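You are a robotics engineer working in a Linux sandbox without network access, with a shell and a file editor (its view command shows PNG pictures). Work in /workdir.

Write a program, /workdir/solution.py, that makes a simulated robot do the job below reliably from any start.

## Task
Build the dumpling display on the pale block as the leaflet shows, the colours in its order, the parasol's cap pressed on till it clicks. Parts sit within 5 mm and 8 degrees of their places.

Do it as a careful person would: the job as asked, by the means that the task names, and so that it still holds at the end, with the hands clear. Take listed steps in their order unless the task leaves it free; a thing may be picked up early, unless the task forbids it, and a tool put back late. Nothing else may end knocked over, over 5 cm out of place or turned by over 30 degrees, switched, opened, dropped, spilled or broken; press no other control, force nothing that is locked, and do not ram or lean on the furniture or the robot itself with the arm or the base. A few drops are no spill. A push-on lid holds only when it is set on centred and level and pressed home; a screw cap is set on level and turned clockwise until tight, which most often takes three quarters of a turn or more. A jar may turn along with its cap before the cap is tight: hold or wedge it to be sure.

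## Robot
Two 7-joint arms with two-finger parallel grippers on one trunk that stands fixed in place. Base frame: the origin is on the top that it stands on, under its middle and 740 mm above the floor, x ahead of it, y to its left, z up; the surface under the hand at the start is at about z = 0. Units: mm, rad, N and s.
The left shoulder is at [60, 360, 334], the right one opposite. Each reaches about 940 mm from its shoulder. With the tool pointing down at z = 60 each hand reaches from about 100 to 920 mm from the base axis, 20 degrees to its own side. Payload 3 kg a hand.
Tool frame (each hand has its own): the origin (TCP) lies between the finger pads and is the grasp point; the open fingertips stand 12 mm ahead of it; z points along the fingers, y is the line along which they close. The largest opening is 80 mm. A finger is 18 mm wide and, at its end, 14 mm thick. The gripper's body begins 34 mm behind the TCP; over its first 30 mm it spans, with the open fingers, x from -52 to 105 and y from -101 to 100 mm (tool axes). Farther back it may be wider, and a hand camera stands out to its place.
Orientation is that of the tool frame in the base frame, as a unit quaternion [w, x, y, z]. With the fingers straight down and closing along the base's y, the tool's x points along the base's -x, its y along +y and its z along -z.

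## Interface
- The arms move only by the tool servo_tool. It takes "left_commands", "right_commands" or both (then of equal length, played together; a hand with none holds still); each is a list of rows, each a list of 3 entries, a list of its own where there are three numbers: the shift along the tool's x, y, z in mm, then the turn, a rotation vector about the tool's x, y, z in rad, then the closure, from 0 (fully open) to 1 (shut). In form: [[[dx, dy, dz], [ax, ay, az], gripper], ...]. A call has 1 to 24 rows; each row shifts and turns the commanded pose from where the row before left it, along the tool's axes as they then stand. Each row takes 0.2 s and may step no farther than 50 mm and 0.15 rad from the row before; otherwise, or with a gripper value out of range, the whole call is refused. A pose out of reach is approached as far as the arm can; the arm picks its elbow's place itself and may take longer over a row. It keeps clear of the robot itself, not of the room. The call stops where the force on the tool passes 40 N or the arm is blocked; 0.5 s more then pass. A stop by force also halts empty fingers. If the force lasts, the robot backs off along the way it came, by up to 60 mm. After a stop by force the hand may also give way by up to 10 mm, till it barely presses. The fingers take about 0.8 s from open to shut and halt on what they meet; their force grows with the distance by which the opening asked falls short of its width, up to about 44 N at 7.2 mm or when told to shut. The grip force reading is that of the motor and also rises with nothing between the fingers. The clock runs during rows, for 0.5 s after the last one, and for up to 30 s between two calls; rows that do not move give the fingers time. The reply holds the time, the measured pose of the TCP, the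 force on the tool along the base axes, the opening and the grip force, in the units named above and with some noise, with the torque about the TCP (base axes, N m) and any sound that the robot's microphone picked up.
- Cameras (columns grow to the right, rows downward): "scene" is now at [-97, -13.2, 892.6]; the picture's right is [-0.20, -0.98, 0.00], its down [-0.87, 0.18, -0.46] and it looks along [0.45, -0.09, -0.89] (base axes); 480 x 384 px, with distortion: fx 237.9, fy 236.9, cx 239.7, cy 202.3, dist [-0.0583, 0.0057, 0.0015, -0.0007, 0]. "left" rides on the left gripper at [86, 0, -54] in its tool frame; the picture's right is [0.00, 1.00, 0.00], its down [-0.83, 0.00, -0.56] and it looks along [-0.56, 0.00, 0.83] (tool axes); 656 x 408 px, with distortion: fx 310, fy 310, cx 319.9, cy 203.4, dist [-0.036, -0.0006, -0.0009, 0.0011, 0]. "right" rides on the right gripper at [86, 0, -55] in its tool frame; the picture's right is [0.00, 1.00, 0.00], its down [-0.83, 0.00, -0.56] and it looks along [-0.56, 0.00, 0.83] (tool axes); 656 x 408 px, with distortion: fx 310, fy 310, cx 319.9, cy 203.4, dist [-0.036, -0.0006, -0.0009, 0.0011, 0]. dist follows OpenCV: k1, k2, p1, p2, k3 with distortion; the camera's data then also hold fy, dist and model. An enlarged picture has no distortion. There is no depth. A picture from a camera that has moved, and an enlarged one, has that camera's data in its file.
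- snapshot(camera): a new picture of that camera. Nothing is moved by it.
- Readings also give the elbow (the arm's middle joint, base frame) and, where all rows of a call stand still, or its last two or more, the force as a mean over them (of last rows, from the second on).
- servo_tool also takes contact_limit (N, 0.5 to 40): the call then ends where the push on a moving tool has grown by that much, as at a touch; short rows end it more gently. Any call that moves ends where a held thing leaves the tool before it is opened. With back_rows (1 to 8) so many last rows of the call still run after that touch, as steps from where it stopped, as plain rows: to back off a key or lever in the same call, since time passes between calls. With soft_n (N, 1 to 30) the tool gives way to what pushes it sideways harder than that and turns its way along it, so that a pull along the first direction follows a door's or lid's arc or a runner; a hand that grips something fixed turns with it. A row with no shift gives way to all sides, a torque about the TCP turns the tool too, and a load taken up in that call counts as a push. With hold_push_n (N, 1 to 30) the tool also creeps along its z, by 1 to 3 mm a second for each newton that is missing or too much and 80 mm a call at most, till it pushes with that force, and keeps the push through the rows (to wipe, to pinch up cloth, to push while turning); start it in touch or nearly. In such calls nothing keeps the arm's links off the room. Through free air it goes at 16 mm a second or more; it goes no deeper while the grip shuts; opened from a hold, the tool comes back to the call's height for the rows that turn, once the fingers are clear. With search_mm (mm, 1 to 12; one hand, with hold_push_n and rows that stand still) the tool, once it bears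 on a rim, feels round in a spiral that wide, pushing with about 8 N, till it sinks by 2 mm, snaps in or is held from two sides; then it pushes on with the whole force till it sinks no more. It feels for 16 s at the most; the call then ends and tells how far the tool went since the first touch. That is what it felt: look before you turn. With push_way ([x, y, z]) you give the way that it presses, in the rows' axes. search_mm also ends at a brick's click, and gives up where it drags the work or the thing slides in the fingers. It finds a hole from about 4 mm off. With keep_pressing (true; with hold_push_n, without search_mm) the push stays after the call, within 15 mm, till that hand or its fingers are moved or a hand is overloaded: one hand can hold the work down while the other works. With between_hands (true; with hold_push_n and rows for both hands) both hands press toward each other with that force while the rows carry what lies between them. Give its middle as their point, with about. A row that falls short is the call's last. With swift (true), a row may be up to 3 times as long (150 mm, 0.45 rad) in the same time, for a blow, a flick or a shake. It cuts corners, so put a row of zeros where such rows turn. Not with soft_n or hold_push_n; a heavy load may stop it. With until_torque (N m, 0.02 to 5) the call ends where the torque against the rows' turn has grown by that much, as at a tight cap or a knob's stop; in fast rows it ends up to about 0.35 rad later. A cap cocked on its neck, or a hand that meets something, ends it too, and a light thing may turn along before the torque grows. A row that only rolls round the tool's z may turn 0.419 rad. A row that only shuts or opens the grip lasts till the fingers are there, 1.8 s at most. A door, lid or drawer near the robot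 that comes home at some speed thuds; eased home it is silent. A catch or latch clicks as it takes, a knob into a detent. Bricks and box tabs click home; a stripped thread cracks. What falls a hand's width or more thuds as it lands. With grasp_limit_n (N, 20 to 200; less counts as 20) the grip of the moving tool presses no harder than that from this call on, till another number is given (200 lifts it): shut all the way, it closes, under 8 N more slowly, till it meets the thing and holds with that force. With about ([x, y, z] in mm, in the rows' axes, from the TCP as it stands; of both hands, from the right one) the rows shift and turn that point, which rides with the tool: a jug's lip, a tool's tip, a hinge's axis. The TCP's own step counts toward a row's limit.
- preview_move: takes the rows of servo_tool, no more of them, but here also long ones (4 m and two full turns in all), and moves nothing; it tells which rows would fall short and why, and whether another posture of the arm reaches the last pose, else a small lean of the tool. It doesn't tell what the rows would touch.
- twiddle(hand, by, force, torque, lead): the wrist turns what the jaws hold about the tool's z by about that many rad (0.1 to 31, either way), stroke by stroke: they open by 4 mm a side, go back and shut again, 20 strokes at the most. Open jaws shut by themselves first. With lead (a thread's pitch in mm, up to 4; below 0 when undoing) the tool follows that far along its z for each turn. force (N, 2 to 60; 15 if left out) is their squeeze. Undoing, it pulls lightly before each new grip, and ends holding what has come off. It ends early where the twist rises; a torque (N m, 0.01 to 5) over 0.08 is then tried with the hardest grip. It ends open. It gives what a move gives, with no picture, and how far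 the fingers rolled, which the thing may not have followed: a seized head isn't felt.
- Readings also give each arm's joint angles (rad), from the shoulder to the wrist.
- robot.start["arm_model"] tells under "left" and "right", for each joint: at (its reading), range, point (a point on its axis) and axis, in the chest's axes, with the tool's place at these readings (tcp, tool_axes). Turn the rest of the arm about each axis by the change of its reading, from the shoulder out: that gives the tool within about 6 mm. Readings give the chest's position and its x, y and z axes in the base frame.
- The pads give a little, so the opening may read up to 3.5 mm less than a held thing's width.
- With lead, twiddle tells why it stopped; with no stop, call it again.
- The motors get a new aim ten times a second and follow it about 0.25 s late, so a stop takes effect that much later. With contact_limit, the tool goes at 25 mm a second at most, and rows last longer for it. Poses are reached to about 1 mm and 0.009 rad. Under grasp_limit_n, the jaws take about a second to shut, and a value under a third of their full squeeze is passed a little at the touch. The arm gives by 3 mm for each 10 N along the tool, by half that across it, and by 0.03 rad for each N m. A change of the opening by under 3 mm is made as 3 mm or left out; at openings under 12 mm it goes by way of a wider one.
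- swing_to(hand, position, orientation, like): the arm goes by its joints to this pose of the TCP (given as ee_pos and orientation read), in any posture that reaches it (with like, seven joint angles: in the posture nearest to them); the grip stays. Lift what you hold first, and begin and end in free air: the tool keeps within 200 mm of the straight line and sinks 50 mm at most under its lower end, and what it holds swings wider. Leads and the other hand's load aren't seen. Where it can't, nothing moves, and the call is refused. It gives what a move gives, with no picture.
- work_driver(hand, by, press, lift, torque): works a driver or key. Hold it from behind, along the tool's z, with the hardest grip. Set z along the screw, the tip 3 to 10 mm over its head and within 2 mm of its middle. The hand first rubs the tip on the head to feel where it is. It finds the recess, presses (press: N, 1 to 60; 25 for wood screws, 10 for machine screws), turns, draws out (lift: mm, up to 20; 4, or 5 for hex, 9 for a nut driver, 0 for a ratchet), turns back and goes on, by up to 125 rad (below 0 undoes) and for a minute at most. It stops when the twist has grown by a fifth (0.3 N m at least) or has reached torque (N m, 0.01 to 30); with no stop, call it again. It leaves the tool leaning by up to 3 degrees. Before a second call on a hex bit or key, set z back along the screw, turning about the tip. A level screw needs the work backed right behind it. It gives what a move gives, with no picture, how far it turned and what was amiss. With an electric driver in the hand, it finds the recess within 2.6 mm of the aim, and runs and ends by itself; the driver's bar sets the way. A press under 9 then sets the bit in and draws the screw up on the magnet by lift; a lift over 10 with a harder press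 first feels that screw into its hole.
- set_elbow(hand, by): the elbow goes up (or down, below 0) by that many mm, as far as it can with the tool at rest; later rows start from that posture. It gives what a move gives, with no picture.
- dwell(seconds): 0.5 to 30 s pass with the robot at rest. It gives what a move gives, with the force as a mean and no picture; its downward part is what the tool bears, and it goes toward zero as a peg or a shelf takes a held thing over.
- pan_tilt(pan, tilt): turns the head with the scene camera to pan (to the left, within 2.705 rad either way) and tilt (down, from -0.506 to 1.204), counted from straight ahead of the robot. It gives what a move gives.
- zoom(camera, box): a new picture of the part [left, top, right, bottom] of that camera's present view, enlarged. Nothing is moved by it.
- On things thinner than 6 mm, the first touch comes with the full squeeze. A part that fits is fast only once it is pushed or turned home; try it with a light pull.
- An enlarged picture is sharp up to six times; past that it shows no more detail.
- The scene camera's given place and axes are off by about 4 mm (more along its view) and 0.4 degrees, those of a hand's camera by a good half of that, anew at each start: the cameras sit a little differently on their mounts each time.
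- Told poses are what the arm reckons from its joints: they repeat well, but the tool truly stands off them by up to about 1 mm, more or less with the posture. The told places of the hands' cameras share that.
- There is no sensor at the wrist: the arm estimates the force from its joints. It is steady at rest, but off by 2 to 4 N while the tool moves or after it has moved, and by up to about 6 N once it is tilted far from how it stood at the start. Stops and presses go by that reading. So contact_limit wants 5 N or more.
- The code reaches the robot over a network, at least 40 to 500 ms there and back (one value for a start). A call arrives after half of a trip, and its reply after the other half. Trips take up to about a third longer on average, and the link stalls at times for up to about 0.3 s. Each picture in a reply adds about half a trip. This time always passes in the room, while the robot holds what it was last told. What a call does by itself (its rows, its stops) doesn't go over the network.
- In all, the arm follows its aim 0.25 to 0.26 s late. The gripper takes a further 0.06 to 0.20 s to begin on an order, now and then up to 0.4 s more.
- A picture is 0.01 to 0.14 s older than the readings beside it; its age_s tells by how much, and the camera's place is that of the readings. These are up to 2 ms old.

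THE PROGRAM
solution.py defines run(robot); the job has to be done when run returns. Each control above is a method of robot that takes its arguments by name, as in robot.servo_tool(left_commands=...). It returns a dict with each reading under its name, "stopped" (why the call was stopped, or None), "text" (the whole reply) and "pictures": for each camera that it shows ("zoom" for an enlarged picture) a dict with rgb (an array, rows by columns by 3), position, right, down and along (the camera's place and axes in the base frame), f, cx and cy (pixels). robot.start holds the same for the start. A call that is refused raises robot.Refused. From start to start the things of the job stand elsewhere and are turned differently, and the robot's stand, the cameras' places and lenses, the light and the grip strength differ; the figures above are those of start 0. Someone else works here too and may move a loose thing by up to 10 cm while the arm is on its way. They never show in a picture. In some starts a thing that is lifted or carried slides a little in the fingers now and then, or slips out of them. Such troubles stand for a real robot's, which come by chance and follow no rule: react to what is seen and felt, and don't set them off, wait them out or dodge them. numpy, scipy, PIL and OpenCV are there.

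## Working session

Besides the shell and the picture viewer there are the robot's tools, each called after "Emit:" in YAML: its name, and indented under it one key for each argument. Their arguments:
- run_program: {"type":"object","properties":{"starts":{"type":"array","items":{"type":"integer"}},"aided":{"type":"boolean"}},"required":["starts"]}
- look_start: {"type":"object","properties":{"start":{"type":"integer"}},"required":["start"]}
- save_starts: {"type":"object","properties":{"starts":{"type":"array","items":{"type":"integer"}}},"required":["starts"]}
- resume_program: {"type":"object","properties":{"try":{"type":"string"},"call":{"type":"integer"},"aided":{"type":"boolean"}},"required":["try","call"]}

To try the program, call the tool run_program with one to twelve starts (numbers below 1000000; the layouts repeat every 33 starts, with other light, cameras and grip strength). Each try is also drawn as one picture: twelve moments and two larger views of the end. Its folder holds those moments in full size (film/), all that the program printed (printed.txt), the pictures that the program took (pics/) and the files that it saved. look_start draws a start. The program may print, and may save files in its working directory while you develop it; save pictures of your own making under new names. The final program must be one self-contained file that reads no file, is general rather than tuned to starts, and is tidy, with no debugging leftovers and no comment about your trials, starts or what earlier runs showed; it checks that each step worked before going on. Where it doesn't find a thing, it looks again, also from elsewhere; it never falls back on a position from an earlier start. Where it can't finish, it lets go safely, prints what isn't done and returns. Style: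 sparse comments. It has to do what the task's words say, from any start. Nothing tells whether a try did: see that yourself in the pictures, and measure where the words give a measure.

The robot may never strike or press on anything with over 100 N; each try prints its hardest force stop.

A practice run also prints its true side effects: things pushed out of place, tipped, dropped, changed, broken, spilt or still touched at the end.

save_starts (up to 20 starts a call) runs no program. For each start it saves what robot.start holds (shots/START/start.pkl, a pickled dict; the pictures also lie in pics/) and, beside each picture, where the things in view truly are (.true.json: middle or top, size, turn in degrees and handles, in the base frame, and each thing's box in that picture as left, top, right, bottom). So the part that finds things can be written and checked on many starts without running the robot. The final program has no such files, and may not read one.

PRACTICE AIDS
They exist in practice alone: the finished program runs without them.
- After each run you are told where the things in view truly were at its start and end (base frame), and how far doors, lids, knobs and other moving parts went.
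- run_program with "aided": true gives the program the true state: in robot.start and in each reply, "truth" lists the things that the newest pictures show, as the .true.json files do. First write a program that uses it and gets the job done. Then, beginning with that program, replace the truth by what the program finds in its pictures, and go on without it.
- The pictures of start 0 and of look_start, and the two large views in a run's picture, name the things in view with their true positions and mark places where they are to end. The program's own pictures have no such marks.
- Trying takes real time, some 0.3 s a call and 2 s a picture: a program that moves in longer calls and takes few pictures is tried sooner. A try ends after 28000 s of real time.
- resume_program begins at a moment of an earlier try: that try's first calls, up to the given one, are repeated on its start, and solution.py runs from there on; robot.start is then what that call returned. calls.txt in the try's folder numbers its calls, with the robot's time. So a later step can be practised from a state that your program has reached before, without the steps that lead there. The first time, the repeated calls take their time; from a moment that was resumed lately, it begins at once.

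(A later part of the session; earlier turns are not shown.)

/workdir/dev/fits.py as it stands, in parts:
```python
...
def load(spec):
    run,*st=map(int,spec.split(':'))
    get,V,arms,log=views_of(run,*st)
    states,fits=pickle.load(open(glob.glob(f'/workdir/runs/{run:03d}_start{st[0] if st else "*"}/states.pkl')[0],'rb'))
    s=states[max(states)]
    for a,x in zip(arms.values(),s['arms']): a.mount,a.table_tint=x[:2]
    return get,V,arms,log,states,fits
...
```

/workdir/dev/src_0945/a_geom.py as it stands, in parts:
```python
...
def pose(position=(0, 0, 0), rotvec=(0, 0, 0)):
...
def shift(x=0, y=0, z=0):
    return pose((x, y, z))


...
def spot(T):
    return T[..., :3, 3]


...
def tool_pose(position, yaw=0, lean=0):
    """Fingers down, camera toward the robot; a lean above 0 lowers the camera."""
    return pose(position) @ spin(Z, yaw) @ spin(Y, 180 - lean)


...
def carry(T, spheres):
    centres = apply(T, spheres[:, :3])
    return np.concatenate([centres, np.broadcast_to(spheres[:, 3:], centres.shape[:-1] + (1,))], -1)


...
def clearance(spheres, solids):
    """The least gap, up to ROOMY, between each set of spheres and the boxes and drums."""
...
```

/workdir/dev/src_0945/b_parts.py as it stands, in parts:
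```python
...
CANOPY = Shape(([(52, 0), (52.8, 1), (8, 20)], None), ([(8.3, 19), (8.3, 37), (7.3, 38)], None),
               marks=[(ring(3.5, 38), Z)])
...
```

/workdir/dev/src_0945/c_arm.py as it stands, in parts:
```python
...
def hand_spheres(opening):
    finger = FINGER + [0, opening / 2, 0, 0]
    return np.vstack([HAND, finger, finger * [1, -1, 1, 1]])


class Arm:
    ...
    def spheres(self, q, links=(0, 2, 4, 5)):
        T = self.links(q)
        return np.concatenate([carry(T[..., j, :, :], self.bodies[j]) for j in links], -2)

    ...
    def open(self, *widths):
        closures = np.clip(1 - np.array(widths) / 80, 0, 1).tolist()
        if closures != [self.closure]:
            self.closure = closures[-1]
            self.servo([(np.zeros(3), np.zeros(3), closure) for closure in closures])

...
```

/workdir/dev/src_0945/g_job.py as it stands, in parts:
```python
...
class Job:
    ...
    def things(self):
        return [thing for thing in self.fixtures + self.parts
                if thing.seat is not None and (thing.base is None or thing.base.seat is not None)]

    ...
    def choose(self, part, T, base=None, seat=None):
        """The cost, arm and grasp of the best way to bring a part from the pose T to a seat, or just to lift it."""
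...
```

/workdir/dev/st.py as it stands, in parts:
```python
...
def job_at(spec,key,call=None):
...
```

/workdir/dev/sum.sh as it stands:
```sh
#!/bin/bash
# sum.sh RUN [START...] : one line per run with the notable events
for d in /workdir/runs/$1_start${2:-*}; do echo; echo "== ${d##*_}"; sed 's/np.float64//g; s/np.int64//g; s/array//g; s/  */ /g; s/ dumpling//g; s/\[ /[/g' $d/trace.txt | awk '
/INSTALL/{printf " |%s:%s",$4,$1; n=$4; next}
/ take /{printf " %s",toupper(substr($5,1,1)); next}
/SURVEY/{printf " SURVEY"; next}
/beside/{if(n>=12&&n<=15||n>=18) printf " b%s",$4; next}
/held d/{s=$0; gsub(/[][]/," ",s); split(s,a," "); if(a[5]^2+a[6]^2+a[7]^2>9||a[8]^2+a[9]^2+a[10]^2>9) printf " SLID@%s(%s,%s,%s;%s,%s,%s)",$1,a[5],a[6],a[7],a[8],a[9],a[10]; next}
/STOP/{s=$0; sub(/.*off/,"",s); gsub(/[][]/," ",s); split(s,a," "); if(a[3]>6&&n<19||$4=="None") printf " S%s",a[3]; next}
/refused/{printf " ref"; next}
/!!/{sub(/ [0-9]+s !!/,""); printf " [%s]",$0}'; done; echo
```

Emit:
run_program:
  starts: [167,171,172,174,177,178,181,184]
  aided: true

```text
start 167: the program ran to its end; ended at 872 s after 497 calls; force stops 0; side effects: none; picture: runs/052_start167/film.png
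truly, at the start (base frame, mm): bamboo stick middle [425.0, -355.0, 85.0], turned -92.0 degrees; bamboo stick middle [424.0, -400.0, 85.0], turned -92.0 degrees; bamboo stick middle [422.0, -445.0, 85.0], turned -92.0 degrees; bamboo stick middle [420.0, -490.0, 85.0], turned -92.0 degrees; green dumpling middle [265.0, 195.0, 18.0], turned -105.0 degrees; white dumpling middle [401.0, 222.0, 18.0], turned -105.0 degrees; pink dumpling middle [238.0, 331.0, 18.0], turned -105.0 degrees; brown dumpling middle [325.0, 178.0, 18.0], turned -105.0 degrees; yellow dumpling middle [298.0, 314.0, 18.0], turned -105.0 degrees; green dumpling middle [358.0, 298.0, 18.0], turned -105.0 degrees; green dumpling middle [222.0, 271.0, 18.0], turned -105.0 degrees; white dumpling middle [341.0, 238.0, 18.0], turned -105.0 degrees; pink dumpling middle [385.0, 162.0, 18.0], turned -105.0 degrees; brown dumpling middle [205.0, 211.0, 18.0], turned -105.0 degrees; yellow dumpling middle [417.0, 282.0, 18.0], turned -105.0 degrees; green dumpling middle [281.0, 254.0, 18.0], turned -105.0 degrees
truly, at the end (base frame, mm): bamboo stick middle [360.0, -7.0, 85.0], turned -90.0 degrees; bamboo stick middle [360.0, -117.0, 85.0], turned -90.0 degrees; bamboo stick middle [360.0, -172.0, 85.0], turned -90.0 degrees; green dumpling middle [357.0, -62.0, 135.0], turned -45.0 degrees; white dumpling middle [361.0, -117.0, 108.0], turned 163.0 degrees; pink dumpling middle [360.0, -117.0, 135.0], turned -164.0 degrees; brown dumpling middle [359.0, -172.0, 81.0], turned -152.0 degrees; yellow dumpling middle [359.0, -61.0, 108.0], turned -149.0 degrees; green dumpling middle [359.0, -7.0, 81.0], turned 165.0 degrees; green dumpling middle [361.0, -117.0, 81.0], turned -136.0 degrees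; white dumpling middle [359.0, -6.0, 108.0], turned -135.0 degrees; pink dumpling middle [360.0, -6.0, 135.0], turned -106.0 degrees; brown dumpling middle [359.0, -61.0, 81.0], turned -135.0 degrees; yellow dumpling middle [359.0, -172.0, 108.0], turned 180.0 degrees; green dumpling middle [360.0, -172.0, 135.0], turned -121.0 degrees; blue sign middle [360.0, 50.0, 63.0], turned -90.0 degrees
brown dumpling: the brown dumpling slipped out
cap: the cap slipped out
heard 142 thud
heard 447 thud
heard 492 snap
calls 497 real 1963 in calls 1591
robot time 872

start 171: the program ran to its end; ended at 1312 s after 785 calls; force stops 0; side effects: none; picture: runs/052_start171/film.png
truly, at the start (base frame, mm): bamboo stick middle [320.0, -332.0, 85.0], turned -59.0 degrees; bamboo stick middle [343.0, -371.0, 85.0], turned -59.0 degrees; bamboo stick middle [366.0, -410.0, 85.0], turned -59.0 degrees; bamboo stick middle [389.0, -448.0, 85.0], turned -59.0 degrees; green dumpling middle [261.0, 249.0, 18.0], turned -103.0 degrees; white dumpling middle [395.0, 282.0, 18.0], turned -103.0 degrees; pink dumpling middle [228.0, 384.0, 18.0], turned -103.0 degrees; brown dumpling middle [321.0, 235.0, 18.0], turned -103.0 degrees; yellow dumpling middle [288.0, 370.0, 18.0], turned -103.0 degrees; green dumpling middle [349.0, 356.0, 18.0], turned -103.0 degrees; green dumpling middle [214.0, 323.0, 18.0], turned -103.0 degrees; white dumpling middle [335.0, 296.0, 18.0], turned -103.0 degrees; pink dumpling middle [381.0, 222.0, 18.0], turned -103.0 degrees; brown dumpling middle [200.0, 263.0, 18.0], turned -103.0 degrees; yellow dumpling middle [409.0, 343.0, 18.0], turned -103.0 degrees; green dumpling middle [274.0, 310.0, 18.0], turned -103.0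 degrees
truly, at the end (base frame, mm): bamboo stick middle [360.0, 43.0, 85.0], turned -90.0 degrees; bamboo stick middle [362.0, -67.0, 85.0], turned -90.0 degrees; bamboo stick middle [362.0, -122.0, 85.0], turned -90.0 degrees; green dumpling middle [360.0, -12.0, 135.0], turned -104.0 degrees; white dumpling middle [360.0, 43.0, 108.0], turned -90.0 degrees; pink dumpling middle [363.0, -68.0, 135.0], turned 48.0 degrees; brown dumpling middle [360.0, -12.0, 81.0], turned -90.0 degrees; yellow dumpling middle [360.0, -12.0, 108.0], turned -147.0 degrees; green dumpling middle [360.0, 43.0, 81.0], turned -133.0 degrees; green dumpling middle [363.0, -121.0, 108.0], turned 123.0 degrees; white dumpling middle [361.0, -67.0, 108.0], turned -132.0 degrees; pink dumpling middle [361.0, 43.0, 135.0], turned -178.0 degrees; brown dumpling middle [362.0, -122.0, 81.0], turned -102.0 degrees; yellow dumpling middle [408.0, 258.0, 19.0], turned -104.0 degrees; green dumpling middle [361.0, -67.0, 81.0], turned -165.0 degrees; blue sign middle [360.0, 100.0, 63.0], turned -90.0 degrees
yellow dumpling: the yellow dumpling slipped out
yellow dumpling: there is no way to bring the yellow dumpling to its place
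yellow dumpling: the yellow dumpling does not go in
yellow dumpling: there is no way to bring the yellow dumpling to its place
yellow dumpling: there is no way to bring the yellow dumpling to its place
yellow dumpling: the yellow dumpling does not go in
yellow dumpling: there is no way to bring the yellow dumpling to its place
yellow dumpling: the fingers did not get the yellow dumpling
yellow dumpling: there is no way to bring the yellow dumpling to its place
green dumpling: the green dumpling is not seen in its place
green dumpling: there is no way to bring the green dumpling to its place
green dumpling: there is no way to bring the green dumpling to its place
green dumpling: there is no way to bring the green dumpling to its place
green dumpling: there is no way to bring the green dumpling to its place
green dumpling: there is no way to bring the green dumpling to its place
green dumpling: there is no way to bring the green dumpling to its place
green dumpling: there is no way to bring the green dumpling to its place
Stopped: dev time limit. Not done: yellow dumpling, green dumpling, canopy, cap
heard 217 thud
calls 785 real 2926 in calls 2185
robot time 1312

start 172: the program ran to its end; ended at 790 s after 510 calls; force stops 0; side effects: none; picture: runs/052_start172/film.png
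truly, at the start (base frame, mm): bamboo stick middle [367.0, -239.0, 85.0], turned -83.0 degrees; bamboo stick middle [373.0, -284.0, 85.0], turned -83.0 degrees; bamboo stick middle [378.0, -329.0, 85.0], turned -83.0 degrees; bamboo stick middle [383.0, -373.0, 85.0], turned -83.0 degrees; green dumpling middle [331.0, 330.0, 18.0], turned -82.0 degrees; white dumpling middle [445.0, 409.0, 18.0], turned -82.0 degrees; pink dumpling middle [252.0, 443.0, 18.0], turned -82.0 degrees; brown dumpling middle [392.0, 339.0, 18.0], turned -82.0 degrees; yellow dumpling middle [313.0, 452.0, 18.0], turned -82.0 degrees; green dumpling middle [374.0, 461.0, 18.0], turned -82.0 degrees; green dumpling middle [261.0, 382.0, 18.0], turned -82.0 degrees; white dumpling middle [383.0, 400.0, 18.0], turned -82.0 degrees; pink dumpling middle [454.0, 348.0, 18.0], turned -82.0 degrees; brown dumpling middle [270.0, 321.0, 18.0], turned -82.0 degrees; yellow dumpling middle [436.0, 470.0, 18.0], turned -82.0 degrees; green dumpling middle [322.0, 391.0, 18.0], turned -82.0 degrees
truly, at the end (base frame, mm): bamboo stick middle [360.0, -22.0, 85.0], turned -90.0 degrees; green dumpling middle [362.0, 144.0, 81.0], turned -96.0 degrees; white dumpling middle [362.0, 144.0, 108.0], turned 159.0 degrees; pink dumpling middle [355.0, 33.0, 135.0], turned 52.0 degrees; brown dumpling middle [357.0, 89.0, 81.0], turned -96.0 degrees; yellow dumpling middle [356.0, 88.0, 108.0], turned -156.0 degrees; green dumpling middle [357.0, 33.0, 81.0], turned 154.0 degrees; green dumpling middle [360.0, -22.0, 135.0], turned -139.0 degrees; white dumpling middle [356.0, 33.0, 108.0], turned -124.0 degrees; pink dumpling middle [364.0, 143.0, 135.0], turned -97.0 degrees; brown dumpling middle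 [360.0, -22.0, 81.0], turned -94.0 degrees; yellow dumpling middle [361.0, -22.0, 108.0], turned -98.0 degrees; green dumpling middle [355.0, 88.0, 135.0], turned -171.0 degrees; blue sign middle [360.0, 200.0, 63.0], turned -90.0 degrees; parasol pole middle [465.0, -173.0, 6.0], turned 21.0 degrees; parasol canopy middle [488.0, -3.0, 19.0], turned -145.0 degrees
green dumpling: the green dumpling slipped out
cap: the cap slipped out
cap: there is no way to bring the cap to its place
cap: the fingers did not get the cap
cap: there is no way to bring the cap to its place
cap: there is no way to bring the cap to its place
cap: the fingers did not get the cap
cap: there is no way to bring the cap to its place
cap: there is no way to bring the cap to its place
heard 282 thud
heard 449 thud
heard 497 thud
calls 510 real 1875 in calls 1559
robot time 782

start 174: the program ran to its end; ended at 946 s after 488 calls; force stops 0; side effects: none; picture: runs/052_start174/film.png
truly, at the start (base frame, mm): bamboo stick middle [397.0, -333.0, 85.0], turned -62.0 degrees; bamboo stick middle [418.0, -373.0, 85.0], turned -62.0 degrees; bamboo stick middle [439.0, -413.0, 85.0], turned -62.0 degrees; bamboo stick middle [460.0, -453.0, 85.0], turned -62.0 degrees; green dumpling middle [400.0, 232.0, 18.0], turned -85.0 degrees; white dumpling middle [517.0, 305.0, 18.0], turned -85.0 degrees; pink dumpling middle [327.0, 350.0, 18.0], turned -85.0 degrees; brown dumpling middle [461.0, 238.0, 18.0], turned -85.0 degrees; yellow dumpling middle [388.0, 356.0, 18.0], turned -85.0 degrees; green dumpling middle [450.0, 361.0, 18.0], turned -85.0 degrees; green dumpling middle [332.0, 289.0, 18.0], turned -85.0 degrees; white dumpling middle [456.0, 300.0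, 18.0], turned -85.0 degrees; pink dumpling middle [523.0, 244.0, 18.0], turned -85.0 degrees; brown dumpling middle [338.0, 227.0, 18.0], turned -85.0 degrees; yellow dumpling middle [512.0, 367.0, 18.0], turned -85.0 degrees; green dumpling middle [394.0, 294.0, 18.0], turned -85.0 degrees
truly, at the end (base frame, mm): bamboo stick middle [310.0, 43.0, 85.0], turned -90.0 degrees; bamboo stick middle [310.0, -122.0, 85.0], turned 90.0 degrees; green dumpling middle [310.0, -123.0, 135.0], turned -114.0 degrees; white dumpling middle [310.0, -67.0, 108.0], turned -145.0 degrees; pink dumpling middle [311.0, 43.0, 135.0], turned -115.0 degrees; brown dumpling middle [311.0, -12.0, 81.0], turned 168.0 degrees; yellow dumpling middle [311.0, -122.0, 108.0], turned -101.0 degrees; green dumpling middle [310.0, 44.0, 81.0], turned -176.0 degrees; green dumpling middle [310.0, -68.0, 81.0], turned -134.0 degrees; white dumpling middle [309.0, 44.0, 108.0], turned -176.0 degrees; pink dumpling middle [309.0, -67.0, 135.0], turned -115.0 degrees; brown dumpling middle [310.0, -122.0, 81.0], turned -62.0 degrees; yellow dumpling middle [311.0, -12.0, 108.0], turned -143.0 degrees; green dumpling middle [312.0, -12.0, 135.0], turned -115.0 degrees; blue sign middle [310.0, 100.0, 63.0], turned -90.0 degrees; parasol pole middle [328.0, -197.0, 102.0], turned -75.0 degrees
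brown dumpling: the brown dumpling slipped out
pink dumpling: the pink dumpling is not where it was
canopy: the canopy slipped out
heard 421 thud
heard 483 snap
calls 488 real 1942 in calls 1593
robot time 945

start 177: the program ran to its end; ended at 941 s after 497 calls; force stops 0; side effects: dd knob on the floor; picture: runs/052_start177/film.png
truly, at the start (base frame, mm): bamboo stick middle [357.0, -285.0, 85.0], turned -81.0 degrees; bamboo stick middle [364.0, -329.0, 85.0], turned -81.0 degrees; bamboo stick middle [371.0, -374.0, 85.0], turned -81.0 degrees; bamboo stick middle [378.0, -418.0, 85.0], turned -81.0 degrees; green dumpling middle [382.0, 281.0, 18.0], turned -84.0 degrees; white dumpling middle [499.0, 356.0, 18.0], turned -84.0 degrees; pink dumpling middle [307.0, 398.0, 18.0], turned -84.0 degrees; brown dumpling middle [444.0, 287.0, 18.0], turned -84.0 degrees; yellow dumpling middle [369.0, 404.0, 18.0], turned -84.0 degrees; green dumpling middle [431.0, 411.0, 18.0], turned -84.0 degrees; green dumpling middle [314.0, 336.0, 18.0], turned -84.0 degrees; white dumpling middle [437.0, 349.0, 18.0], turned -84.0 degrees; pink dumpling middle [506.0, 294.0, 18.0], turned -84.0 degrees; brown dumpling middle [321.0, 274.0, 18.0], turned -84.0 degrees; yellow dumpling middle [492.0, 417.0, 18.0], turned -84.0 degrees; green dumpling middle [376.0, 342.0, 18.0], turned -84.0 degrees
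truly, at the end (base frame, mm): bamboo stick middle [363.0, 93.0, 85.0], turned -90.0 degrees; bamboo stick middle [360.0, 38.0, 85.0], turned -90.0 degrees; bamboo stick middle [360.0, -17.0, 85.0], turned -90.0 degrees; green dumpling middle [361.0, -72.0, 135.0], turned -69.0 degrees; white dumpling middle [364.0, 93.0, 108.0], turned -159.0 degrees; pink dumpling middle [361.0, -16.0, 135.0], turned -179.0 degrees; brown dumpling middle [360.0, 38.0, 81.0], turned 171.0 degrees; yellow dumpling middle [360.0, -72.0, 108.0], turned 156.0 degrees; green dumpling middle [363.0, 93.0, 81.0], turned -174.0 degrees; green dumpling middle [360.0, -17.0, 81.0], turned -130.0 degrees; white dumpling middle [360.0, -16.0, 108.0], turned 155.0 degrees; pink dumpling middle [365.0, 94.0, 135.0], turned -129.0 degrees; brown dumpling middle [360.0, -72.0, 81.0], turned -84.0 degrees; yellow dumpling middle [360.0, 37.0, 108.0], turned -129.0 degrees; green dumpling middle [359.0, 38.0, 135.0], turned -143.0 degrees; blue sign middle [360.0, 150.0, 63.0], turned -90.0 degrees
pink dumpling: the pink dumpling slipped out
cap: the cap slipped out
cap: there is no way to bring the cap to its place
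cap: the cap is not where it was
cap: no room for the left hand
cap: no room for the left hand
cap: no room for the left hand
cap: no room for the left hand
cap: no room for the left hand
heard 331 thud
heard 462 thud, thud
calls 497 real 2014 in calls 1589
robot time 941

start 178: the program ran to its end; ended at 788 s after 486 calls; force stops 0; side effects: none; picture: runs/052_start178/film.png
truly, at the start (base frame, mm): bamboo stick middle [371.0, -262.0, 85.0], turned -75.0 degrees; bamboo stick middle [383.0, -306.0, 85.0], turned -75.0 degrees; bamboo stick middle [394.0, -349.0, 85.0], turned -75.0 degrees; bamboo stick middle [405.0, -393.0, 85.0], turned -75.0 degrees; green dumpling middle [277.0, 311.0, 18.0], turned -112.0 degrees; white dumpling middle [415.0, 322.0, 18.0], turned -112.0 degrees; pink dumpling middle [266.0, 449.0, 18.0], turned -112.0 degrees; brown dumpling middle [335.0, 288.0, 18.0], turned -112.0 degrees; yellow dumpling middle [324.0, 426.0, 18.0], turned -112.0 degrees; green dumpling middle [381.0, 402.0, 18.0], turned -112.0 degrees; green dumpling middle [243.0, 392.0, 18.0], turned -112.0 degrees; white dumpling middle [358.0, 345.0, 18.0], turned -112.0 degrees; pink dumpling middle [392.0, 264.0, 18.0], turned -112.0 degrees; brown dumpling middle [220.0, 334.0, 18.0], turned -112.0 degrees; yellow dumpling middle [439.0, 379.0, 18.0], turned -112.0 degrees; green dumpling middle [300.0, 368.0, 18.0], turned -112.0 degrees
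truly, at the end (base frame, mm): bamboo stick middle [360.0, -72.0, 85.0], turned -90.0 degrees; green dumpling middle [359.0, 93.0, 81.0], turned -113.0 degrees; white dumpling middle [359.0, 92.0, 108.0], turned -158.0 degrees; pink dumpling middle [363.0, -17.0, 135.0], turned 52.0 degrees; brown dumpling middle [358.0, 38.0, 81.0], turned 157.0 degrees; yellow dumpling middle [360.0, -72.0, 108.0], turned 143.0 degrees; green dumpling middle [359.0, -72.0, 135.0], turned 143.0 degrees; green dumpling middle [356.0, 38.0, 135.0], turned -81.0 degrees; white dumpling middle [361.0, -17.0, 108.0], turned 38.0 degrees; pink dumpling middle [360.0, 93.0, 135.0], turned 172.0 degrees; brown dumpling middle [360.0, -72.0, 81.0], turned -127.0 degrees; yellow dumpling middle [358.0, 38.0, 108.0], turned -174.0 degrees; green dumpling middle [361.0, -17.0, 81.0], turned 128.0 degrees; blue sign middle [360.0, 150.0, 63.0], turned -90.0 degrees; parasol pole middle [378.0, -147.0, 102.0], turned -45.0 degrees; parasol canopy middle [378.0, -146.0, 165.0], turned 104.0 degrees
white dumpling: the white dumpling slipped out
sign: the sign slipped out
heard 248 thud
heard 480 snap
calls 486 real 1698 in calls 1466
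robot time 787

start 181: the program ran to its end; ended at 1134 s after 541 calls; force stops 0; side effects: none; picture: runs/052_start181/film.png
truly, at the start (base frame, mm): bamboo stick middle [405.0, -391.0, 85.0], turned -73.0 degrees; bamboo stick middle [419.0, -434.0, 85.0], turned -73.0 degrees; bamboo stick middle [432.0, -477.0, 85.0], turned -73.0 degrees; bamboo stick middle [446.0, -520.0, 85.0], turned -73.0 degrees; green dumpling middle [320.0, 189.0, 18.0], turned -79.0 degrees; white dumpling middle [430.0, 273.0, 18.0], turned -79.0 degrees; pink dumpling middle [236.0, 299.0, 18.0], turned -79.0 degrees; brown dumpling middle [381.0, 201.0, 18.0], turned -79.0 degrees; yellow dumpling middle [297.0, 311.0, 18.0], turned -79.0 degrees; green dumpling middle [358.0, 322.0, 18.0], turned -79.0 degrees; green dumpling middle [248.0, 238.0, 18.0], turned -79.0 degrees; white dumpling middle [369.0, 261.0, 18.0], turned -79.0 degrees; pink dumpling middle [442.0, 212.0, 18.0], turned -79.0 degrees; brown dumpling middle [259.0, 177.0, 18.0], turned -79.0 degrees; yellow dumpling middle [418.0, 334.0, 18.0], turned -79.0 degrees; green dumpling middle [308.0, 250.0, 18.0], turned -79.0 degrees
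truly, at the end (base frame, mm): bamboo stick middle [360.0, -7.0, 85.0], turned -90.0 degrees; bamboo stick middle [358.0, -172.0, 85.0], turned 90.0 degrees; green dumpling middle [360.0, -117.0, 81.0], turned -77.0 degrees; white dumpling middle [361.0, -118.0, 108.0], turned -138.0 degrees; pink dumpling middle [359.0, -7.0, 135.0], turned -39.0 degrees; brown dumpling middle [362.0, -62.0, 81.0], turned -107.0 degrees; yellow dumpling middle [357.0, -172.0, 108.0], turned -49.0 degrees; green dumpling middle [363.0, -62.0, 135.0], turned -94.0 degrees; green dumpling middle [360.0, -7.0, 81.0], turned -107.0 degrees; white dumpling middle [361.0, -7.0, 108.0], turned -123.0 degrees; pink dumpling middle [359.0, -118.0, 135.0], turned 177.0 degrees; brown dumpling middle [358.0, -172.0, 81.0], turned -94.0 degrees; yellow dumpling middle [363.0, -62.0, 108.0], turned -94.0 degrees; green dumpling middle [340.0, -99.0, 48.0], turned 61.0 degrees; blue sign middle [360.0, 50.0, 63.0], turned -90.0 degrees; parasol pole middle [441.0, -203.0, 6.0], turned -19.0 degrees
green dumpling: the green dumpling slipped out
green dumpling: there is no way to bring the green dumpling to its place
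green dumpling: there is no way to bring the green dumpling to its place
green dumpling: there is no way to bring the green dumpling to its place
green dumpling: there is no way to bring the green dumpling to its place
green dumpling: there is no way to bring the green dumpling to its place
green dumpling: there is no way to bring the green dumpling to its place
green dumpling: there is no way to bring the green dumpling to its place
green dumpling: there is no way to bring the green dumpling to its place
pole: the pole slipped out
pole: there is no way to bring the pole to its place
pole: there is no way to bring the pole to its place
pole: there is no way to bring the pole to its place
pole: there is no way to bring the pole to its place
pole: there is no way to bring the pole to its place
pole: there is no way to bring the pole to its place
pole: there is no way to bring the pole to its place
calls 541 real 2666 in calls 1915
robot time 1108

start 184: the program ran to its end; ended at 883 s after 480 calls; force stops 0; side effects: none; picture: runs/052_start184/film.png
truly, at the start (base frame, mm): bamboo stick middle [397.0, -267.0, 85.0], turned -81.0 degrees; bamboo stick middle [404.0, -311.0, 85.0], turned -81.0 degrees; bamboo stick middle [411.0, -356.0, 85.0], turned -81.0 degrees; bamboo stick middle [418.0, -400.0, 85.0], turned -81.0 degrees; green dumpling middle [234.0, 282.0, 18.0], turned -103.0 degrees; white dumpling middle [368.0, 315.0, 18.0], turned -103.0 degrees; brown dumpling middle [294.0, 268.0, 18.0], turned -103.0 degrees; yellow dumpling middle [261.0, 403.0, 18.0], turned -103.0 degrees; green dumpling middle [322.0, 389.0, 18.0], turned -103.0 degrees; green dumpling middle [187.0, 356.0, 18.0], turned -103.0 degrees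; white dumpling middle [308.0, 329.0, 18.0], turned -103.0 degrees; pink dumpling middle [355.0, 255.0, 18.0], turned -103.0 degrees; brown dumpling middle [173.0, 296.0, 18.0], turned -103.0 degrees; yellow dumpling middle [382.0, 375.0, 18.0], turned -103.0 degrees; green dumpling middle [248.0, 343.0, 18.0], turned -103.0 degrees; blue sign middle [465.0, -276.0, 63.0], turned -81.0 degrees
truly, at the end (base frame, mm): bamboo stick middle [360.0, -72.0, 85.0], turned -90.0 degrees; green dumpling middle [358.0, -17.0, 81.0], turned 167.0 degrees; white dumpling middle [357.0, -17.0, 108.0], turned -148.0 degrees; pink dumpling middle [357.0, -17.0, 135.0], turned 48.0 degrees; brown dumpling middle [360.0, 38.0, 81.0], turned -120.0 degrees; yellow dumpling middle [360.0, -72.0, 108.0], turned 172.0 degrees; green dumpling middle [361.0, 38.0, 135.0], turned 152.0 degrees; green dumpling middle [359.0, -72.0, 135.0], turned -162.0 degrees; white dumpling middle [359.0, 94.0, 108.0], turned -148.0 degrees; pink dumpling middle [359.0, 93.0, 135.0], turned -163.0 degrees; brown dumpling middle [360.0, -72.0, 81.0], turned 167.0 degrees; yellow dumpling middle [360.0, 38.0, 108.0], turned -117.0 degrees; green dumpling middle [360.0, 93.0, 81.0], turned -148.0 degrees; blue sign middle [360.0, 150.0, 63.0], turned -90.0 degrees; parasol pole middle [378.0, -147.0, 102.0], turned -15.0 degrees; parasol canopy middle [378.0, -146.0, 165.0], turned 25.0 degrees
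brown dumpling: no room for the left hand
brown dumpling: no room for the left hand
yellow dumpling: the yellow dumpling slipped out
sign: the sign slipped out
heard 475 snap
calls 480 real 1834 in calls 1540
robot time 882
```

```bash
cd /workdir; dev/sum.sh 052 172;  dev/sum.sh 052 177; dev/sum.sh 052 184; dev/sum.sh 052 178; cat > dev/tops.py <<'P'
# python3 - RUN [START] < dev/tops.py : true x offsets of the top dumplings over time
import sys,glob,pickle,numpy as np
for d in sorted(glob.glob(f'/workdir/runs/{int(sys.argv[1]):03d}_start{sys.argv[2] if len(sys.argv)>2 else "*"}')):
    s0,log=pickle.load(open(d+'/log.pkl','rb'))[:2]; H={}
    for i,l in enumerate(log):
        for t in l[2].get('truth',[]) if isinstance(l[2],dict) else []:
            c=t['centre']
            if 'dumpling' in t['name'] and abs(c[2]-135)<2:
                x=c[0]-min((210,310,360),key=lambda b:abs(b-c[0])); k=min(H,key=lambda y:abs(y-c[1]),default=999); k=k if abs(k-c[1])<12 else c[1]
                h=H.setdefault(k,[])
                if abs(x)<12 and (not h or h[-1][1]!=x): h.append((i+1,x))
    print(d[-3:],' | '.join(' '.join(f'{i}:{x:.0f}' for i,x in h) for h in H.values()))
P
python3 - 52 < dev/tops.py; python3 - 51 < dev/tops.py
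```

```text
== start172
 SURVEY |0:53 R |1:72 R |2:88 R |3:108 R |4:128 L |5:145 L |6:161 L S11.9 |7:177 L |8:193 L |9:209 L |10:224 L SLID@234(0.6,0.4,0.2;-0.8,4.7,-0.8) |11:241 L |12:257 L b2.3 |13:274 L [281 DROP at [353.4 164.7 215. ]] [283 give the green slipped out] SURVEY L SLID@308(-1.2,-1.4,2.1;4.6,-1.,4.8) b3.0 L b2.9 |14:331 L b3.0 L b2.5 |15:358 L b0.6 |16:376 R |17:398 R |18:418 R b0.3 |19:438 L [448 DROP at [348.2 -147.4 183.2]] [450 give the cap slipped out] SURVEY SURVEY R [469 grip the fingers did not get the cap] SURVEY SURVEY SURVEY R [494 grip the fingers did not get the cap] SURVEY SURVEY [510 HOPELESS the cap could not be put in its place]

== start177
 SURVEY R |0:61 R |1:81 R |2:101 R |3:120 R S22.2 S22.7 |4:156 L |5:173 L |6:189 R |7:207 L |8:223 L |9:239 L |10:254 L |11:270 L |12:286 L b2.5 |13:304 L b0.6 |14:322 L [330 DROP at [350. 85.2 174.1]] [332 give the pink slipped out] SURVEY R b0.8 |15:361 L b1.1 |16:380 L S15.6 |17:411 R |18:431 R b0.6 |19:449 R [460 DROP at [344. -111.1 195.2]] [462 give the cap slipped out] SURVEY SURVEY L [493 grip the cap is not where it was] SURVEY [494 survey no room for the left hand] SURVEY [494 survey no room for the left hand] SURVEY [494 survey no room for the left hand] SURVEY [494 survey no room for the left hand] SURVEY [494 survey no room for the left hand] [494 HOPELESS the cap could not be put in its place]

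== start184
 SURVEY R |0:61 R |1:82 R |2:101 R |3:121 R |4:138 R |5:155 R |6:172 L |7:189 L ref [191 grip no room for the left hand] L ref [192 grip no room for the left hand] L |8:207 R |9:224 L |10:240 L |11:256 L [263 DROP at [314.1 165. 144.6]] [265 give the yellow slipped out] SURVEY R |12:294 L b1.8 |13:315 L b0.9 |14:332 L b3.4 L b2.4 |15:359 L b1.2 |16:377 L [387 DROP at [404.3 -29.3 170.2]] [389 give the sign slipped out] SURVEY R |17:420 R |18:439 L b1.6 |19:460 R b0.3

== start178
 SURVEY |0:46 R |1:66 R |2:85 R |3:105 R S21.3 |4:136 R |5:153 L |6:170 L |7:186 R |8:204 L |9:222 L |10:240 L [247 DROP at [362. 156.1 146.2]] [249 give the white slipped out] SURVEY L |11:278 L |12:292 L b0.5 |13:312 L b3.3 L b3.1 |14:339 L b2.4 |15:360 L b1.7 |16:380 L [389 DROP at [391. -13. 171.4]] [391 give the sign slipped out] SURVEY R |17:420 R |18:441 R b0.5 |19:460 L b0.6
167 294:3 300:2 302:-3 311:2 312:-1 327:0 | 330:-3 | 349:0 | 367:0
171 535:-5 536:-3 537:1 | 555:4 556:3 558:-3 564:-4 565:-3 566:3 567:0 | 586:3
172 221:-5 319:4 327:2 328:-4 491:-6 492:-5 | 272:1 282:3 492:4 | 347:4 355:-2 491:-5 | 374:-1 395:0 466:3 468:4 491:0
174 294:-4 301:-3 302:3 303:1 | 318:-6 320:2 | 352:0 367:-1 | 369:-2 370:0
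177 299:3 300:4 301:-2 302:4 331:6 356:5 | 318:4 319:-1 320:0 331:-1 | 356:-5 357:-4 358:2 359:0 376:1 | 378:1
178 307:-5 308:-4 309:3 310:1 325:0 | 328:3 336:-4 337:-3 377:-4 | 358:3 | 375:5 376:3 377:-2 378:-1
181 297:-1 | 311:3 313:-3 320:-4 321:-3 322:3 | 340:6 342:-2 343:-1
184 310:6 311:4 312:-1 | 328:-4 329:2 330:1 | 348:-3 356:3 357:-3 | 374:-2 375:-1
132 168:-1 320:-3 323:1 | 248:0 341:4 | 268:0 300:-1 | 303:2
135 271:6 273:-1 274:4 281:2 282:-2 283:-1 299:0 300:-1 | 298:2 299:3 300:-2 301:-3 | 320:-3 | 335:6 337:-3
137 277:-3 285:2 286:1 301:0 | 304:-1 | 323:3 | 338:-5 340:2 341:1
143 267:-6 336:-4 343:-3 344:3 345:-2 477:-3 | 318:0 333:1 | 363:-3 | 378:3 380:0 402:-1
149 300:4 302:0 318:-1 | 320:-2 321:0 341:-1 | 341:-5 343:2 344:-2 363:-3 | 365:4 372:2 373:-2 464:-3
152 300:5 301:4 302:-2 303:0 318:-1 | 321:3 329:-3 | 350:3 358:-2 359:3 366:2 367:-3 368:3 | 383:-5 385:2 386:-3 394:2
162 274:1 276:-4 282:-3 283:-4 284:4 285:3 291:4 292:3 293:-3 | 308:1 309:-2 311:3 | 329:4 336:2 337:-2 338:0 | 353:-6 355:2 356:0
164 265:-4 267:3 | 288:2 368:3 | 306:3 | 322:4 324:-1 345:0
```

```bash
cd /workdir; sed -n '/448 /,$p' runs/052_start172/trace.txt | grep -v "fixtures\|fit block" | sed 's/array//g; s/  */ /g' | cut -c1-150 | head -34; python3 - <<'P'
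import pickle
s0,log=pickle.load(open('/workdir/runs/052_start172/log.pkl','rb'))
for i in range(484,499):
    n,k,r,t=log[i]
    print(i+1,n,k.get('hand') or k.get('camera'),*( (r['right_ee_pos'],r['right_orientation'],r['right_gripper_width'],r['right_contact_force'],r.get('heard',''),(r['stopped'] or '')[:40]) if isinstance(r,dict) and 'right_ee_pos' in r else ()))
P
```

```text
448 677s !! DROP at [ 348.2 -147.4 183.2]
450 679s give cap pole
450 679s !! give the cap slipped out
450 679s SURVEY 1
457 685s found cap (([ 399.1, -184.1, 0. ]), ([0., 0., 1.]))
457 685s SURVEY 1
463 697s found cap (([ 399.5, -183.8, 0. ]), ([0., 0., 1.]))
464 703s take cap right [ 0. 0. 14. 0. 180. 0.] at [ 399.5 -183.8 0. ]
467 708s fit cap 0.67 d [1.7 1.2 0.1] [0. 0. 0.]
467 708s fit cap 0.28 d [ 1.3 -2.8 -0. ] [ 0. 0. -1.1]
467 708s fit cap 0.67 d [1.7 1.2 0.1] [0. 0. 0.]
468 711s slide 9 STOP off [ 0.9 -0.6 23. ] F [0.4, 0.3, 2.2] w 28.0 
469 712s !! grip the fingers did not get the cap
469 712s SURVEY 1
476 718s found cap (([ 401.9, -183.8, -0. ]), ([0., 0., 1.]))
476 718s SURVEY 1
482 731s found cap (([ 400.2, -184. , 0. ]), ([0., 0., 1.]))
482 731s SURVEY 1
488 742s found cap (([ 399.2, -184.6, 0. ]), ([0., 0., 1.]))
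489 752s take cap right [ 0. 0. 15.9 -0. -165. -0. ] at [ 399.2 -184.6 0. ]
492 756s fit cap 0.73 d [1.8 2.1 0.1] [0. 0. 0.]
492 756s fit cap 0.27 d [ 1.7 -0. -0.1] [ 0. 0. -2.]
492 756s fit cap 0.73 d [1.8 2.1 0.1] [0. 0. 0.]
493 758s slide 9 STOP off [-0.8 -0.9 53.1] F [-0.7, -0.7, 3.0] w 28.0 
494 759s !! grip the fingers did not get the cap
494 759s SURVEY 1
502 764s found cap (([ 401.8, -183.2, 0.1]), ([0., 0., 1.]))
502 764s SURVEY 1
510 782s found cap (([ 400.9, -183.5, 0. ]), ([0., 0., 1.]))
510 782s !! HOPELESS the cap could not be put in its place
485 snapshot scene
486 snapshot left
487 snapshot right
488 zoom right
489 swing_to left [379.9, -190.1, 519.8] [-0.242, 0.001, 0.97, -0.001] 0.0 [-2.7, 1.7, 0.1]  
490 servo_tool None [379.9, -190.2, 519.8] [-0.242, 0.001, 0.97, -0.001] 28.0 [-2.7, 1.7, 0.0]  
491 swing_to right [399.3, -184.4, 71.0] [0.092, 0.701, -0.701, 0.093] 28.0 [0.4, 1.3, 1.2]  
492 zoom right
493 servo_tool None [400.2, -183.4, 69.1] [-0.089, -0.7, 0.703, -0.087] 28.0 [-0.7, -0.7, 3.0]  stopped in row 2 (right hand): the force
494 servo_tool None [400.2, -183.4, 70.6] [0.094, 0.703, -0.699, 0.093] 28.0 [-0.7, -0.4, 2.0]  
495 swing_to left [400.3, -183.4, 70.9] [0.094, 0.703, -0.699, 0.094] 28.0 [-0.7, -0.1, 2.0]  
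496 servo_tool None [400.5, -183.3, 70.6] [0.095, 0.703, -0.699, 0.094] 0.0 [-0.5, -0.2, 3.1]  
497 swing_to right [359.9, -399.8, 480.2] [-0.085, 0.001, 0.996, -0.001] 0.0 [-1.2, 2.9, 1.1] thud 
498 snapshot scene
499 snapshot left
```

```bash
cd /workdir; cat dev/src/d_plan.py; python3 - <<'P'
import sys; sys.path.insert(0,'/workdir')
from dev.st import *
j=job_at('52:172',438,468); a=j.arms[1]; print(spot(a.pose),a.width)
S=carry(a.pose,hand_spheres(28))
for t in j.things():
    c=clearance(S[:,None],[(t.pose@T,h) for T,h in t.shape.solids])
    if c.min()<12: print(t.name,c.min().round(1),hand_spheres(28)[c.argmin()])
S=a.spheres(a.q)
for t in j.things():
    c=clearance(S[:,None],[(t.pose@T,h) for T,h in t.shape.solids])
    if c.min()<20: print('arm',t.name,c.min().round(1),c.argmin())
print(spot(j.pole.pose), a.pose.round(2))
P
```

```text
# ---------------------------------------------------------------- planning

def crowding(gap):
    return 12 * (1 - np.clip(gap, 0, ROOMY) / ROOMY) ** 6 + np.where(gap > 0, 0, np.inf)


def robot_clearance(arm, q, hand, solids, other):
    """Gaps at the postures q: of the arm to the room, and of arm and hand to the robot."""
    links = arm.spheres(q, (2, 4, 5))
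    outer = np.concatenate([arm.spheres(q, (4, 5)), carry(arm.tcp(q), np.vstack([hand, PALM]))], 1)
    own = np.concatenate([arm.spheres(q, (0,)), np.tile(arm.foot, (len(q), 1, 1))], 1)
    to_own = norm(outer[:, :, None, :3] - own[:, None, :, :3], axis=-1) - outer[:, :, None, 3] - own[:, None, :, 3]
    moving = np.concatenate([links, outer[:, :-len(PALM)]], 1)
    to_other = cdist(moving[..., :3].reshape(-1, 3), other[:, :3]) - other[:, 3]
    to_other = to_other.min(1).reshape(moving.shape[:2]) - moving[..., 3]
    return clearance(links, solids), np.minimum(to_own.min((1, 2)) - 10, to_other.min(1) - 27)


def tightness(routes, opening, solids, beside_fingers):
    """How crowded the hand is along each route of tool poses."""
    body, fingers = np.split(hand_spheres(opening), [len(HAND)])
    return (crowding(clearance(carry(routes, body), solids).min(1))
            + crowding(2.5 * clearance(carry(routes, fingers), beside_fingers).min(1)) / 2)


def rate(arm, routes, rough, solids, other):
    """Cost of each straight route of the tool, and the posture for its outer end.

    A route lists tool poses from the work outward. Only those with a low rough cost are solved for.
    """
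    cost = np.full(len(routes), np.inf)
    postures = np.zeros((len(routes), 7))
    order = [i for i in np.argsort(rough) if np.isfinite(rough[i])]
    for batch in (order[i:i + 60] for i in range(0, len(order), 60)):
        if rough[batch[0]] > cost.min() + 2:
            break
        seeds = arm.seeds(routes[batch, 0])
        owner = np.repeat(batch, seeds.shape[1])
        q = seeds.reshape(-1, 7)
        worst = np.zeros(len(q))
        for k in range(routes.shape[1]):
            before = q
            q, reached = arm.solve(routes[owner, k], q, 6 if k else 16)
            keep = reached & (arm.slack(q) > .06) & (q[:, 3] > .8) & ((k == 0) | (norm(q - before, axis=1) < .7))
            q, owner, worst = q[keep], owner[keep], worst[keep]
            if not len(q):
                break
            strain = 4 * np.maximum(0, 1 - arm.slack(q) / .3) ** 2 + 3 * np.maximum(0, 1.3 - q[:, 3])
            to_room, to_robot = robot_clearance(arm, q, HAND, solids, other)
            strain += 8 * np.maximum(0, 1 - to_robot / 42) + crowding(to_robot)
            worst = np.maximum(worst, crowding(to_room) + strain)
        total = rough[owner] + worst + .3 * np.abs(q - arm.q).max(1) + .5 * np.abs(q[:, 2]) + .2 * np.abs(q[:, 4])
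        for i in np.argsort(-total):
            cost[owner[i]], postures[owner[i]] = total[i], q[i]
    return cost, postures


def least_gap(arm, q, hand, solids, other):
    return np.min([clearance(carry(arm.tcp(q), hand), solids), *robot_clearance(arm, q, hand, solids, other)], 0)


def swing_is_clear(arm, a, b, hand, solids, other):
    """Whether all keeps 20 mm away on the way from the posture a to b, less only near a tight end."""
    q = np.linspace(a, b, int(np.abs(b - a).sum() * 25) + 3)
    path, gap = spot(arm.tcp(q)), least_gap(arm, q, hand, solids, other)
    run = np.r_[0, np.cumsum(norm(np.diff(path, axis=0), axis=1))]
    first, last = min(gap[0], .8 * gap[0]), .8 * max(gap[-1], 2)
    need = np.minimum(20, np.minimum(first + .08 * run, last + .08 * (run[-1] - run)) - 1)
    bulge = norm(path - np.linspace(path[0], path[-1], len(q)), axis=1).max()
    return (gap >= need).all() and bulge < 170 and path[:, 2].min() > min(path[0, 2], path[-1, 2]) - 40


def stops_between(arm, ends):
    """Postures to stop at between two others: over each of them, half way and higher, and scattered around."""
    rng = np.random.default_rng(0)
    tools, level = arm.tcp(ends), [1, 1, 0]
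    tries = []
    for q, T in zip(ends, tools):
        inward = unit(340 * X - spot(T) * level)
        tries += [(pose(up * (Z + inward * share)) @ T, q) for up in (50, 110, 190, 280) for share in (0, .5)]
        tries += [(pose(up * (Z + rng.normal(size=3) * level / 3)) @ T @ pose(rotvec=rng.normal(size=3) * up / 900),
                   q + rng.normal(size=7) * up / 900) for up in np.linspace(25, 260, 24)]
    for share, height, reach in itertools.product((.25, .5, .75), (320, 450, 580), (270, 360, 450)):
        q = ends[0] + share * (ends[1] - ends[0])
        T = arm.tcp(q)
        T[:3, 3] = arm.shoulder * level + unit((spot(T) - arm.shoulder) * level) * reach + Z * height
        tries.append((T, q))
    q, reached = arm.solve(*map(np.array, zip(*tries)), 12)
    return q[reached]


def shortest_way(arm, nodes, clear):
    """The shortest chain of clear swings from the first posture to the second, by way of the others."""
    places = spot(arm.tcp(nodes))
    length = cdist(nodes, nodes, "chebyshev") + cdist(places, places) / 1000 + .4
    leg_is_clear = functools.cache(lambda a, b: clear(nodes[a], nodes[b]))
    while True:
        _, previous = dijkstra(length, indices=0, return_predecessors=True)
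        if previous[1] < 0:
            return []
        way = [1]
        while way[0]:
            way.insert(0, previous[way[0]])
        blocked = next((leg for leg in zip(way, way[1:]) if not leg_is_clear(*leg)), None)
        if not blocked:
            return list(nodes[way[1:]])
        length[blocked] = 0


def grope(arm, ends, roomy, clear):
    """Grows random chains of swings from both ends till two of them join; gives the stops on that way."""
    rng = np.random.default_rng(0)
    trees = [[[q]] for q in ends]
    for side in (0, 1) * 120:
        aims = ends[0] + rng.uniform() * (ends[1] - ends[0]) + rng.normal(size=(30, 7)) * .6
        chain = min(trees[side], key=lambda chain: norm(chain[-1] - aims[0]))
        steps, forward = aims - chain[-1], 1 - 2 * side
        for q in roomy(chain[-1] + steps * np.minimum(1, rng.uniform(.3, 1.5) / np.abs(steps).max(1))[:, None])[:1]:
            if clear(*[chain[-1], q][::forward]):
                trees[side].append([*chain, q])
                far = min(trees[1 - side], key=lambda chain: norm(chain[-1] - q))
                if clear(*[q, far[-1]][::forward]):
                    return [*chain[1:], q, *far[1:]]
    return []


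def find_way(arm, goal, hand, solids, other):
    """Postures to swing through, so as to reach the posture goal without touching anything; none if it can't be."""
    ends = np.array([arm.q, goal])
    need = np.clip(least_gap(arm, ends, hand, solids, other).min() - 6, 9, 22)

    def roomy(q):
        high = spot(arm.tcp(q))[:, 2] > spot(arm.tcp(ends))[:, 2].min()
        return q[high & (arm.slack(q) > .06) & (least_gap(arm, q, hand, solids, other) > need)]

    def clear(a, b):
        return swing_is_clear(arm, a, b, hand, solids, other)

    if clear(*ends):
        return [goal]
    return (shortest_way(arm, np.vstack([ends, roomy(stops_between(arm, ends))]), clear)
            or shortest_way(arm, np.vstack([ends, *grope(arm, ends, roomy, clear)]), clear))
[ 402.1 -183.2   37.2] 28.0
canopy -8.1 [   0.    0. -122.   46.]
[378.   -96.33  10.14] [[   0.     -1.      0.01  402.1 ]
 [  -1.     -0.     -0.   -183.2 ]
 [   0.     -0.01   -1.     37.2 ]
 [   0.      0.      0.      1.  ]]
```

```bash
cd /workdir; python3 - <<'P'
import sys; sys.path.insert(0,'/workdir')
from dev.st import *
j=job_at('52:172',438,463); a=j.arms[1]; p=j.cap; p.base=None; p.seat=shift(399.5,-183.8,0)
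print(j.choose(p,p.pose), j.choose(p,p.pose,*p.home))
for z in (0,23,27.5,55):
    T=shift(399.5,-183.8,14+z)@tool_pose((0,0,0),90)
    S=carry(T,hand_spheres(28)); t=j.canopy
    c=clearance(S[:,None],[(t.pose@T,h) for T,h in t.shape.solids]); print(z,c.min())
print([(spot(T),h) for T,h in CANOPY.solids], spot(j.canopy.pose))
P
sed -n '/^438 /,/^450 /p' runs/052_start172/trace.txt | cut -c1-150;  grep "fixtures" runs/052_start172/trace.txt | tail -8 | cut -c1-150
```

```text
(inf, None, None) (inf, None, None)
0 -7.382349110568931
23 -7.696052632030238
27.5 -6.411749202466773
55 -10.863050975477131
[(array([0., 0., 2.]), array([52.8,  2. ])), (array([0., 0., 6.]), array([45.73,  2.  ])), (array([ 0.,  0., 10.]), array([36.29,  2.  ])), (array([ 0.,  0., 14.]), array([26.86,  2.  ])), (array([ 0.,  0., 18.]), array([17.43,  2.  ])), (array([ 0. ,  0. , 28.5]), array([8.3, 9.5]))] [377.89 -96.37 146.14]
438 656s    fit block 0.42 d [0. 0. 0.] [ 0.  0. -0.]
438 656s    fit pole 0.60 d [-0.3 -0.4  0. ] [-0.2  0.1 -0.4]
438 656s    fit canopy 0.67 d [-0.1 -0.2  1.1] [-0.1  0.1 -0. ]
438 656s    beside 0.3 [-0.2 -0.2  0. ] base [ 0. -0.]
438 656s INSTALL 19 cap
439 660s  take cap left [ -7.9   0.   14.    0.  105.    0. ] at [ 324.9 -252.5    8. ]
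443 666s    fit cap 0.65 d [ 0.7 -1.  -0. ] [ 0.  -0.   0.1]
443 666s    fit cap 0.33 d [ 5.1 -0.3 -0. ] [ 0. -0. -0.]
443 666s    fit cap 0.65 d [ 0.7 -1.  -0. ] [ 0.  -0.   0.1]
444 670s    slide 9  off [0.2 0.2 0.1] F [-0.6, -1.7, 1.6] w 27.7 
445 671s  took w 14.9 inhand [  11.2    0.    11.4    0.2 -105.3    0.2]
448 677s   !! DROP at [ 348.2 -147.4  183.2]
450 679s  give cap pole
288 442s  fixtures block [359.1  54.8 -90.1] leaflet [627.8 113.1   2.6] tray [351.9 394.6 -81.8] rack [ 405.7 -299.8  -83.3] (np.float64(746.82951705
456 685s  fixtures block [360.3  54.7 -90.1] leaflet [626.4 111.7   2.9] tray [350.4 395.3 -81.8] rack [ 402.6 -304.8  -88.8] (np.float64(746.82951705
462 697s  fixtures block [358.   94.9 -90.2] leaflet [617.3 110.4   2.7] tray [351.1 393.7 -81.6] rack [ 404.9 -301.5  -83. ] (np.float64(746.82951705
475 718s  fixtures block [357.1  55.6 -90.1] leaflet [624.4 109.7   2.6] tray [351.1 395.3 -81.7] rack [ 407.8 -301.3  -83.1] (np.float64(746.82951705
481 731s  fixtures block [357.1  55.6 -90.1] leaflet [627.6 111.    2.7] tray [351.6 395.  -81.8] rack [ 402.3 -304.7  -88.8] (np.float64(746.82951705
487 742s  fixtures block [356.2 111.7 -90.2] leaflet [615.9 110.8   2.4] tray [350.4 395.9 -81.8] rack [ 402.  -295.2  -83.7] (np.float64(746.82951705
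500 764s  fixtures block [357.1  55.6 -90.2] leaflet [624.8 109.1   2.5] tray [351.8 395.3 -81.8] rack [ 407.4 -300.9  -83.3] (np.float64(746.82951705
507 782s  fixtures block [357.1  55.6 -90.2] leaflet [627.9 111.9   2.7] tray [351.5 395.5 -81.8] rack [ 405.6 -301.3  -82. ] (np.float64(746.82951705
```

```bash
cd /workdir; python3 - <<'P'
import glob,re,numpy as np
n=0
for f in sorted(glob.glob('runs/0[45]*/trace.txt')):
    L=[l for l in open(f) if ' fixtures ' in l and 'None' not in l.split('(')[0]]
    P=[(l.split()[0],np.array([list(map(float,x.split())) for x in re.findall(r'\[([^\]]*)\]',l)][:4])) for l in L]
    if len(P)<2: continue
    ref=P[1][1]; out=[]
    for c,p in P[:1]+P[2:]:
        n+=1
        for k,nm in enumerate('BLTR'):
            d=p[k]-ref[k]
            if np.hypot(*d[:2])>14 or abs(d[2])>6: out.append(f'{c}{nm}{d.round().astype(int).tolist()}')
    if out: print(f[5:-10],*out[:6])
print(n)
P
```

```text
042_start53 231R[14, 17, 0] 266R[8, 25, 0] 301R[-4, 24, 10] 336R[-4, 24, 10] 371R[15, 17, -1]
045_start36 489R[10, 7, -12]
049_start100 11L[10, -13, 0]
052_start172 462B[-2, 40, 0] 487B[-4, 57, 0] 487L[-14, -3, 0]
052_start178 11L[14, -1, 0]
189
```

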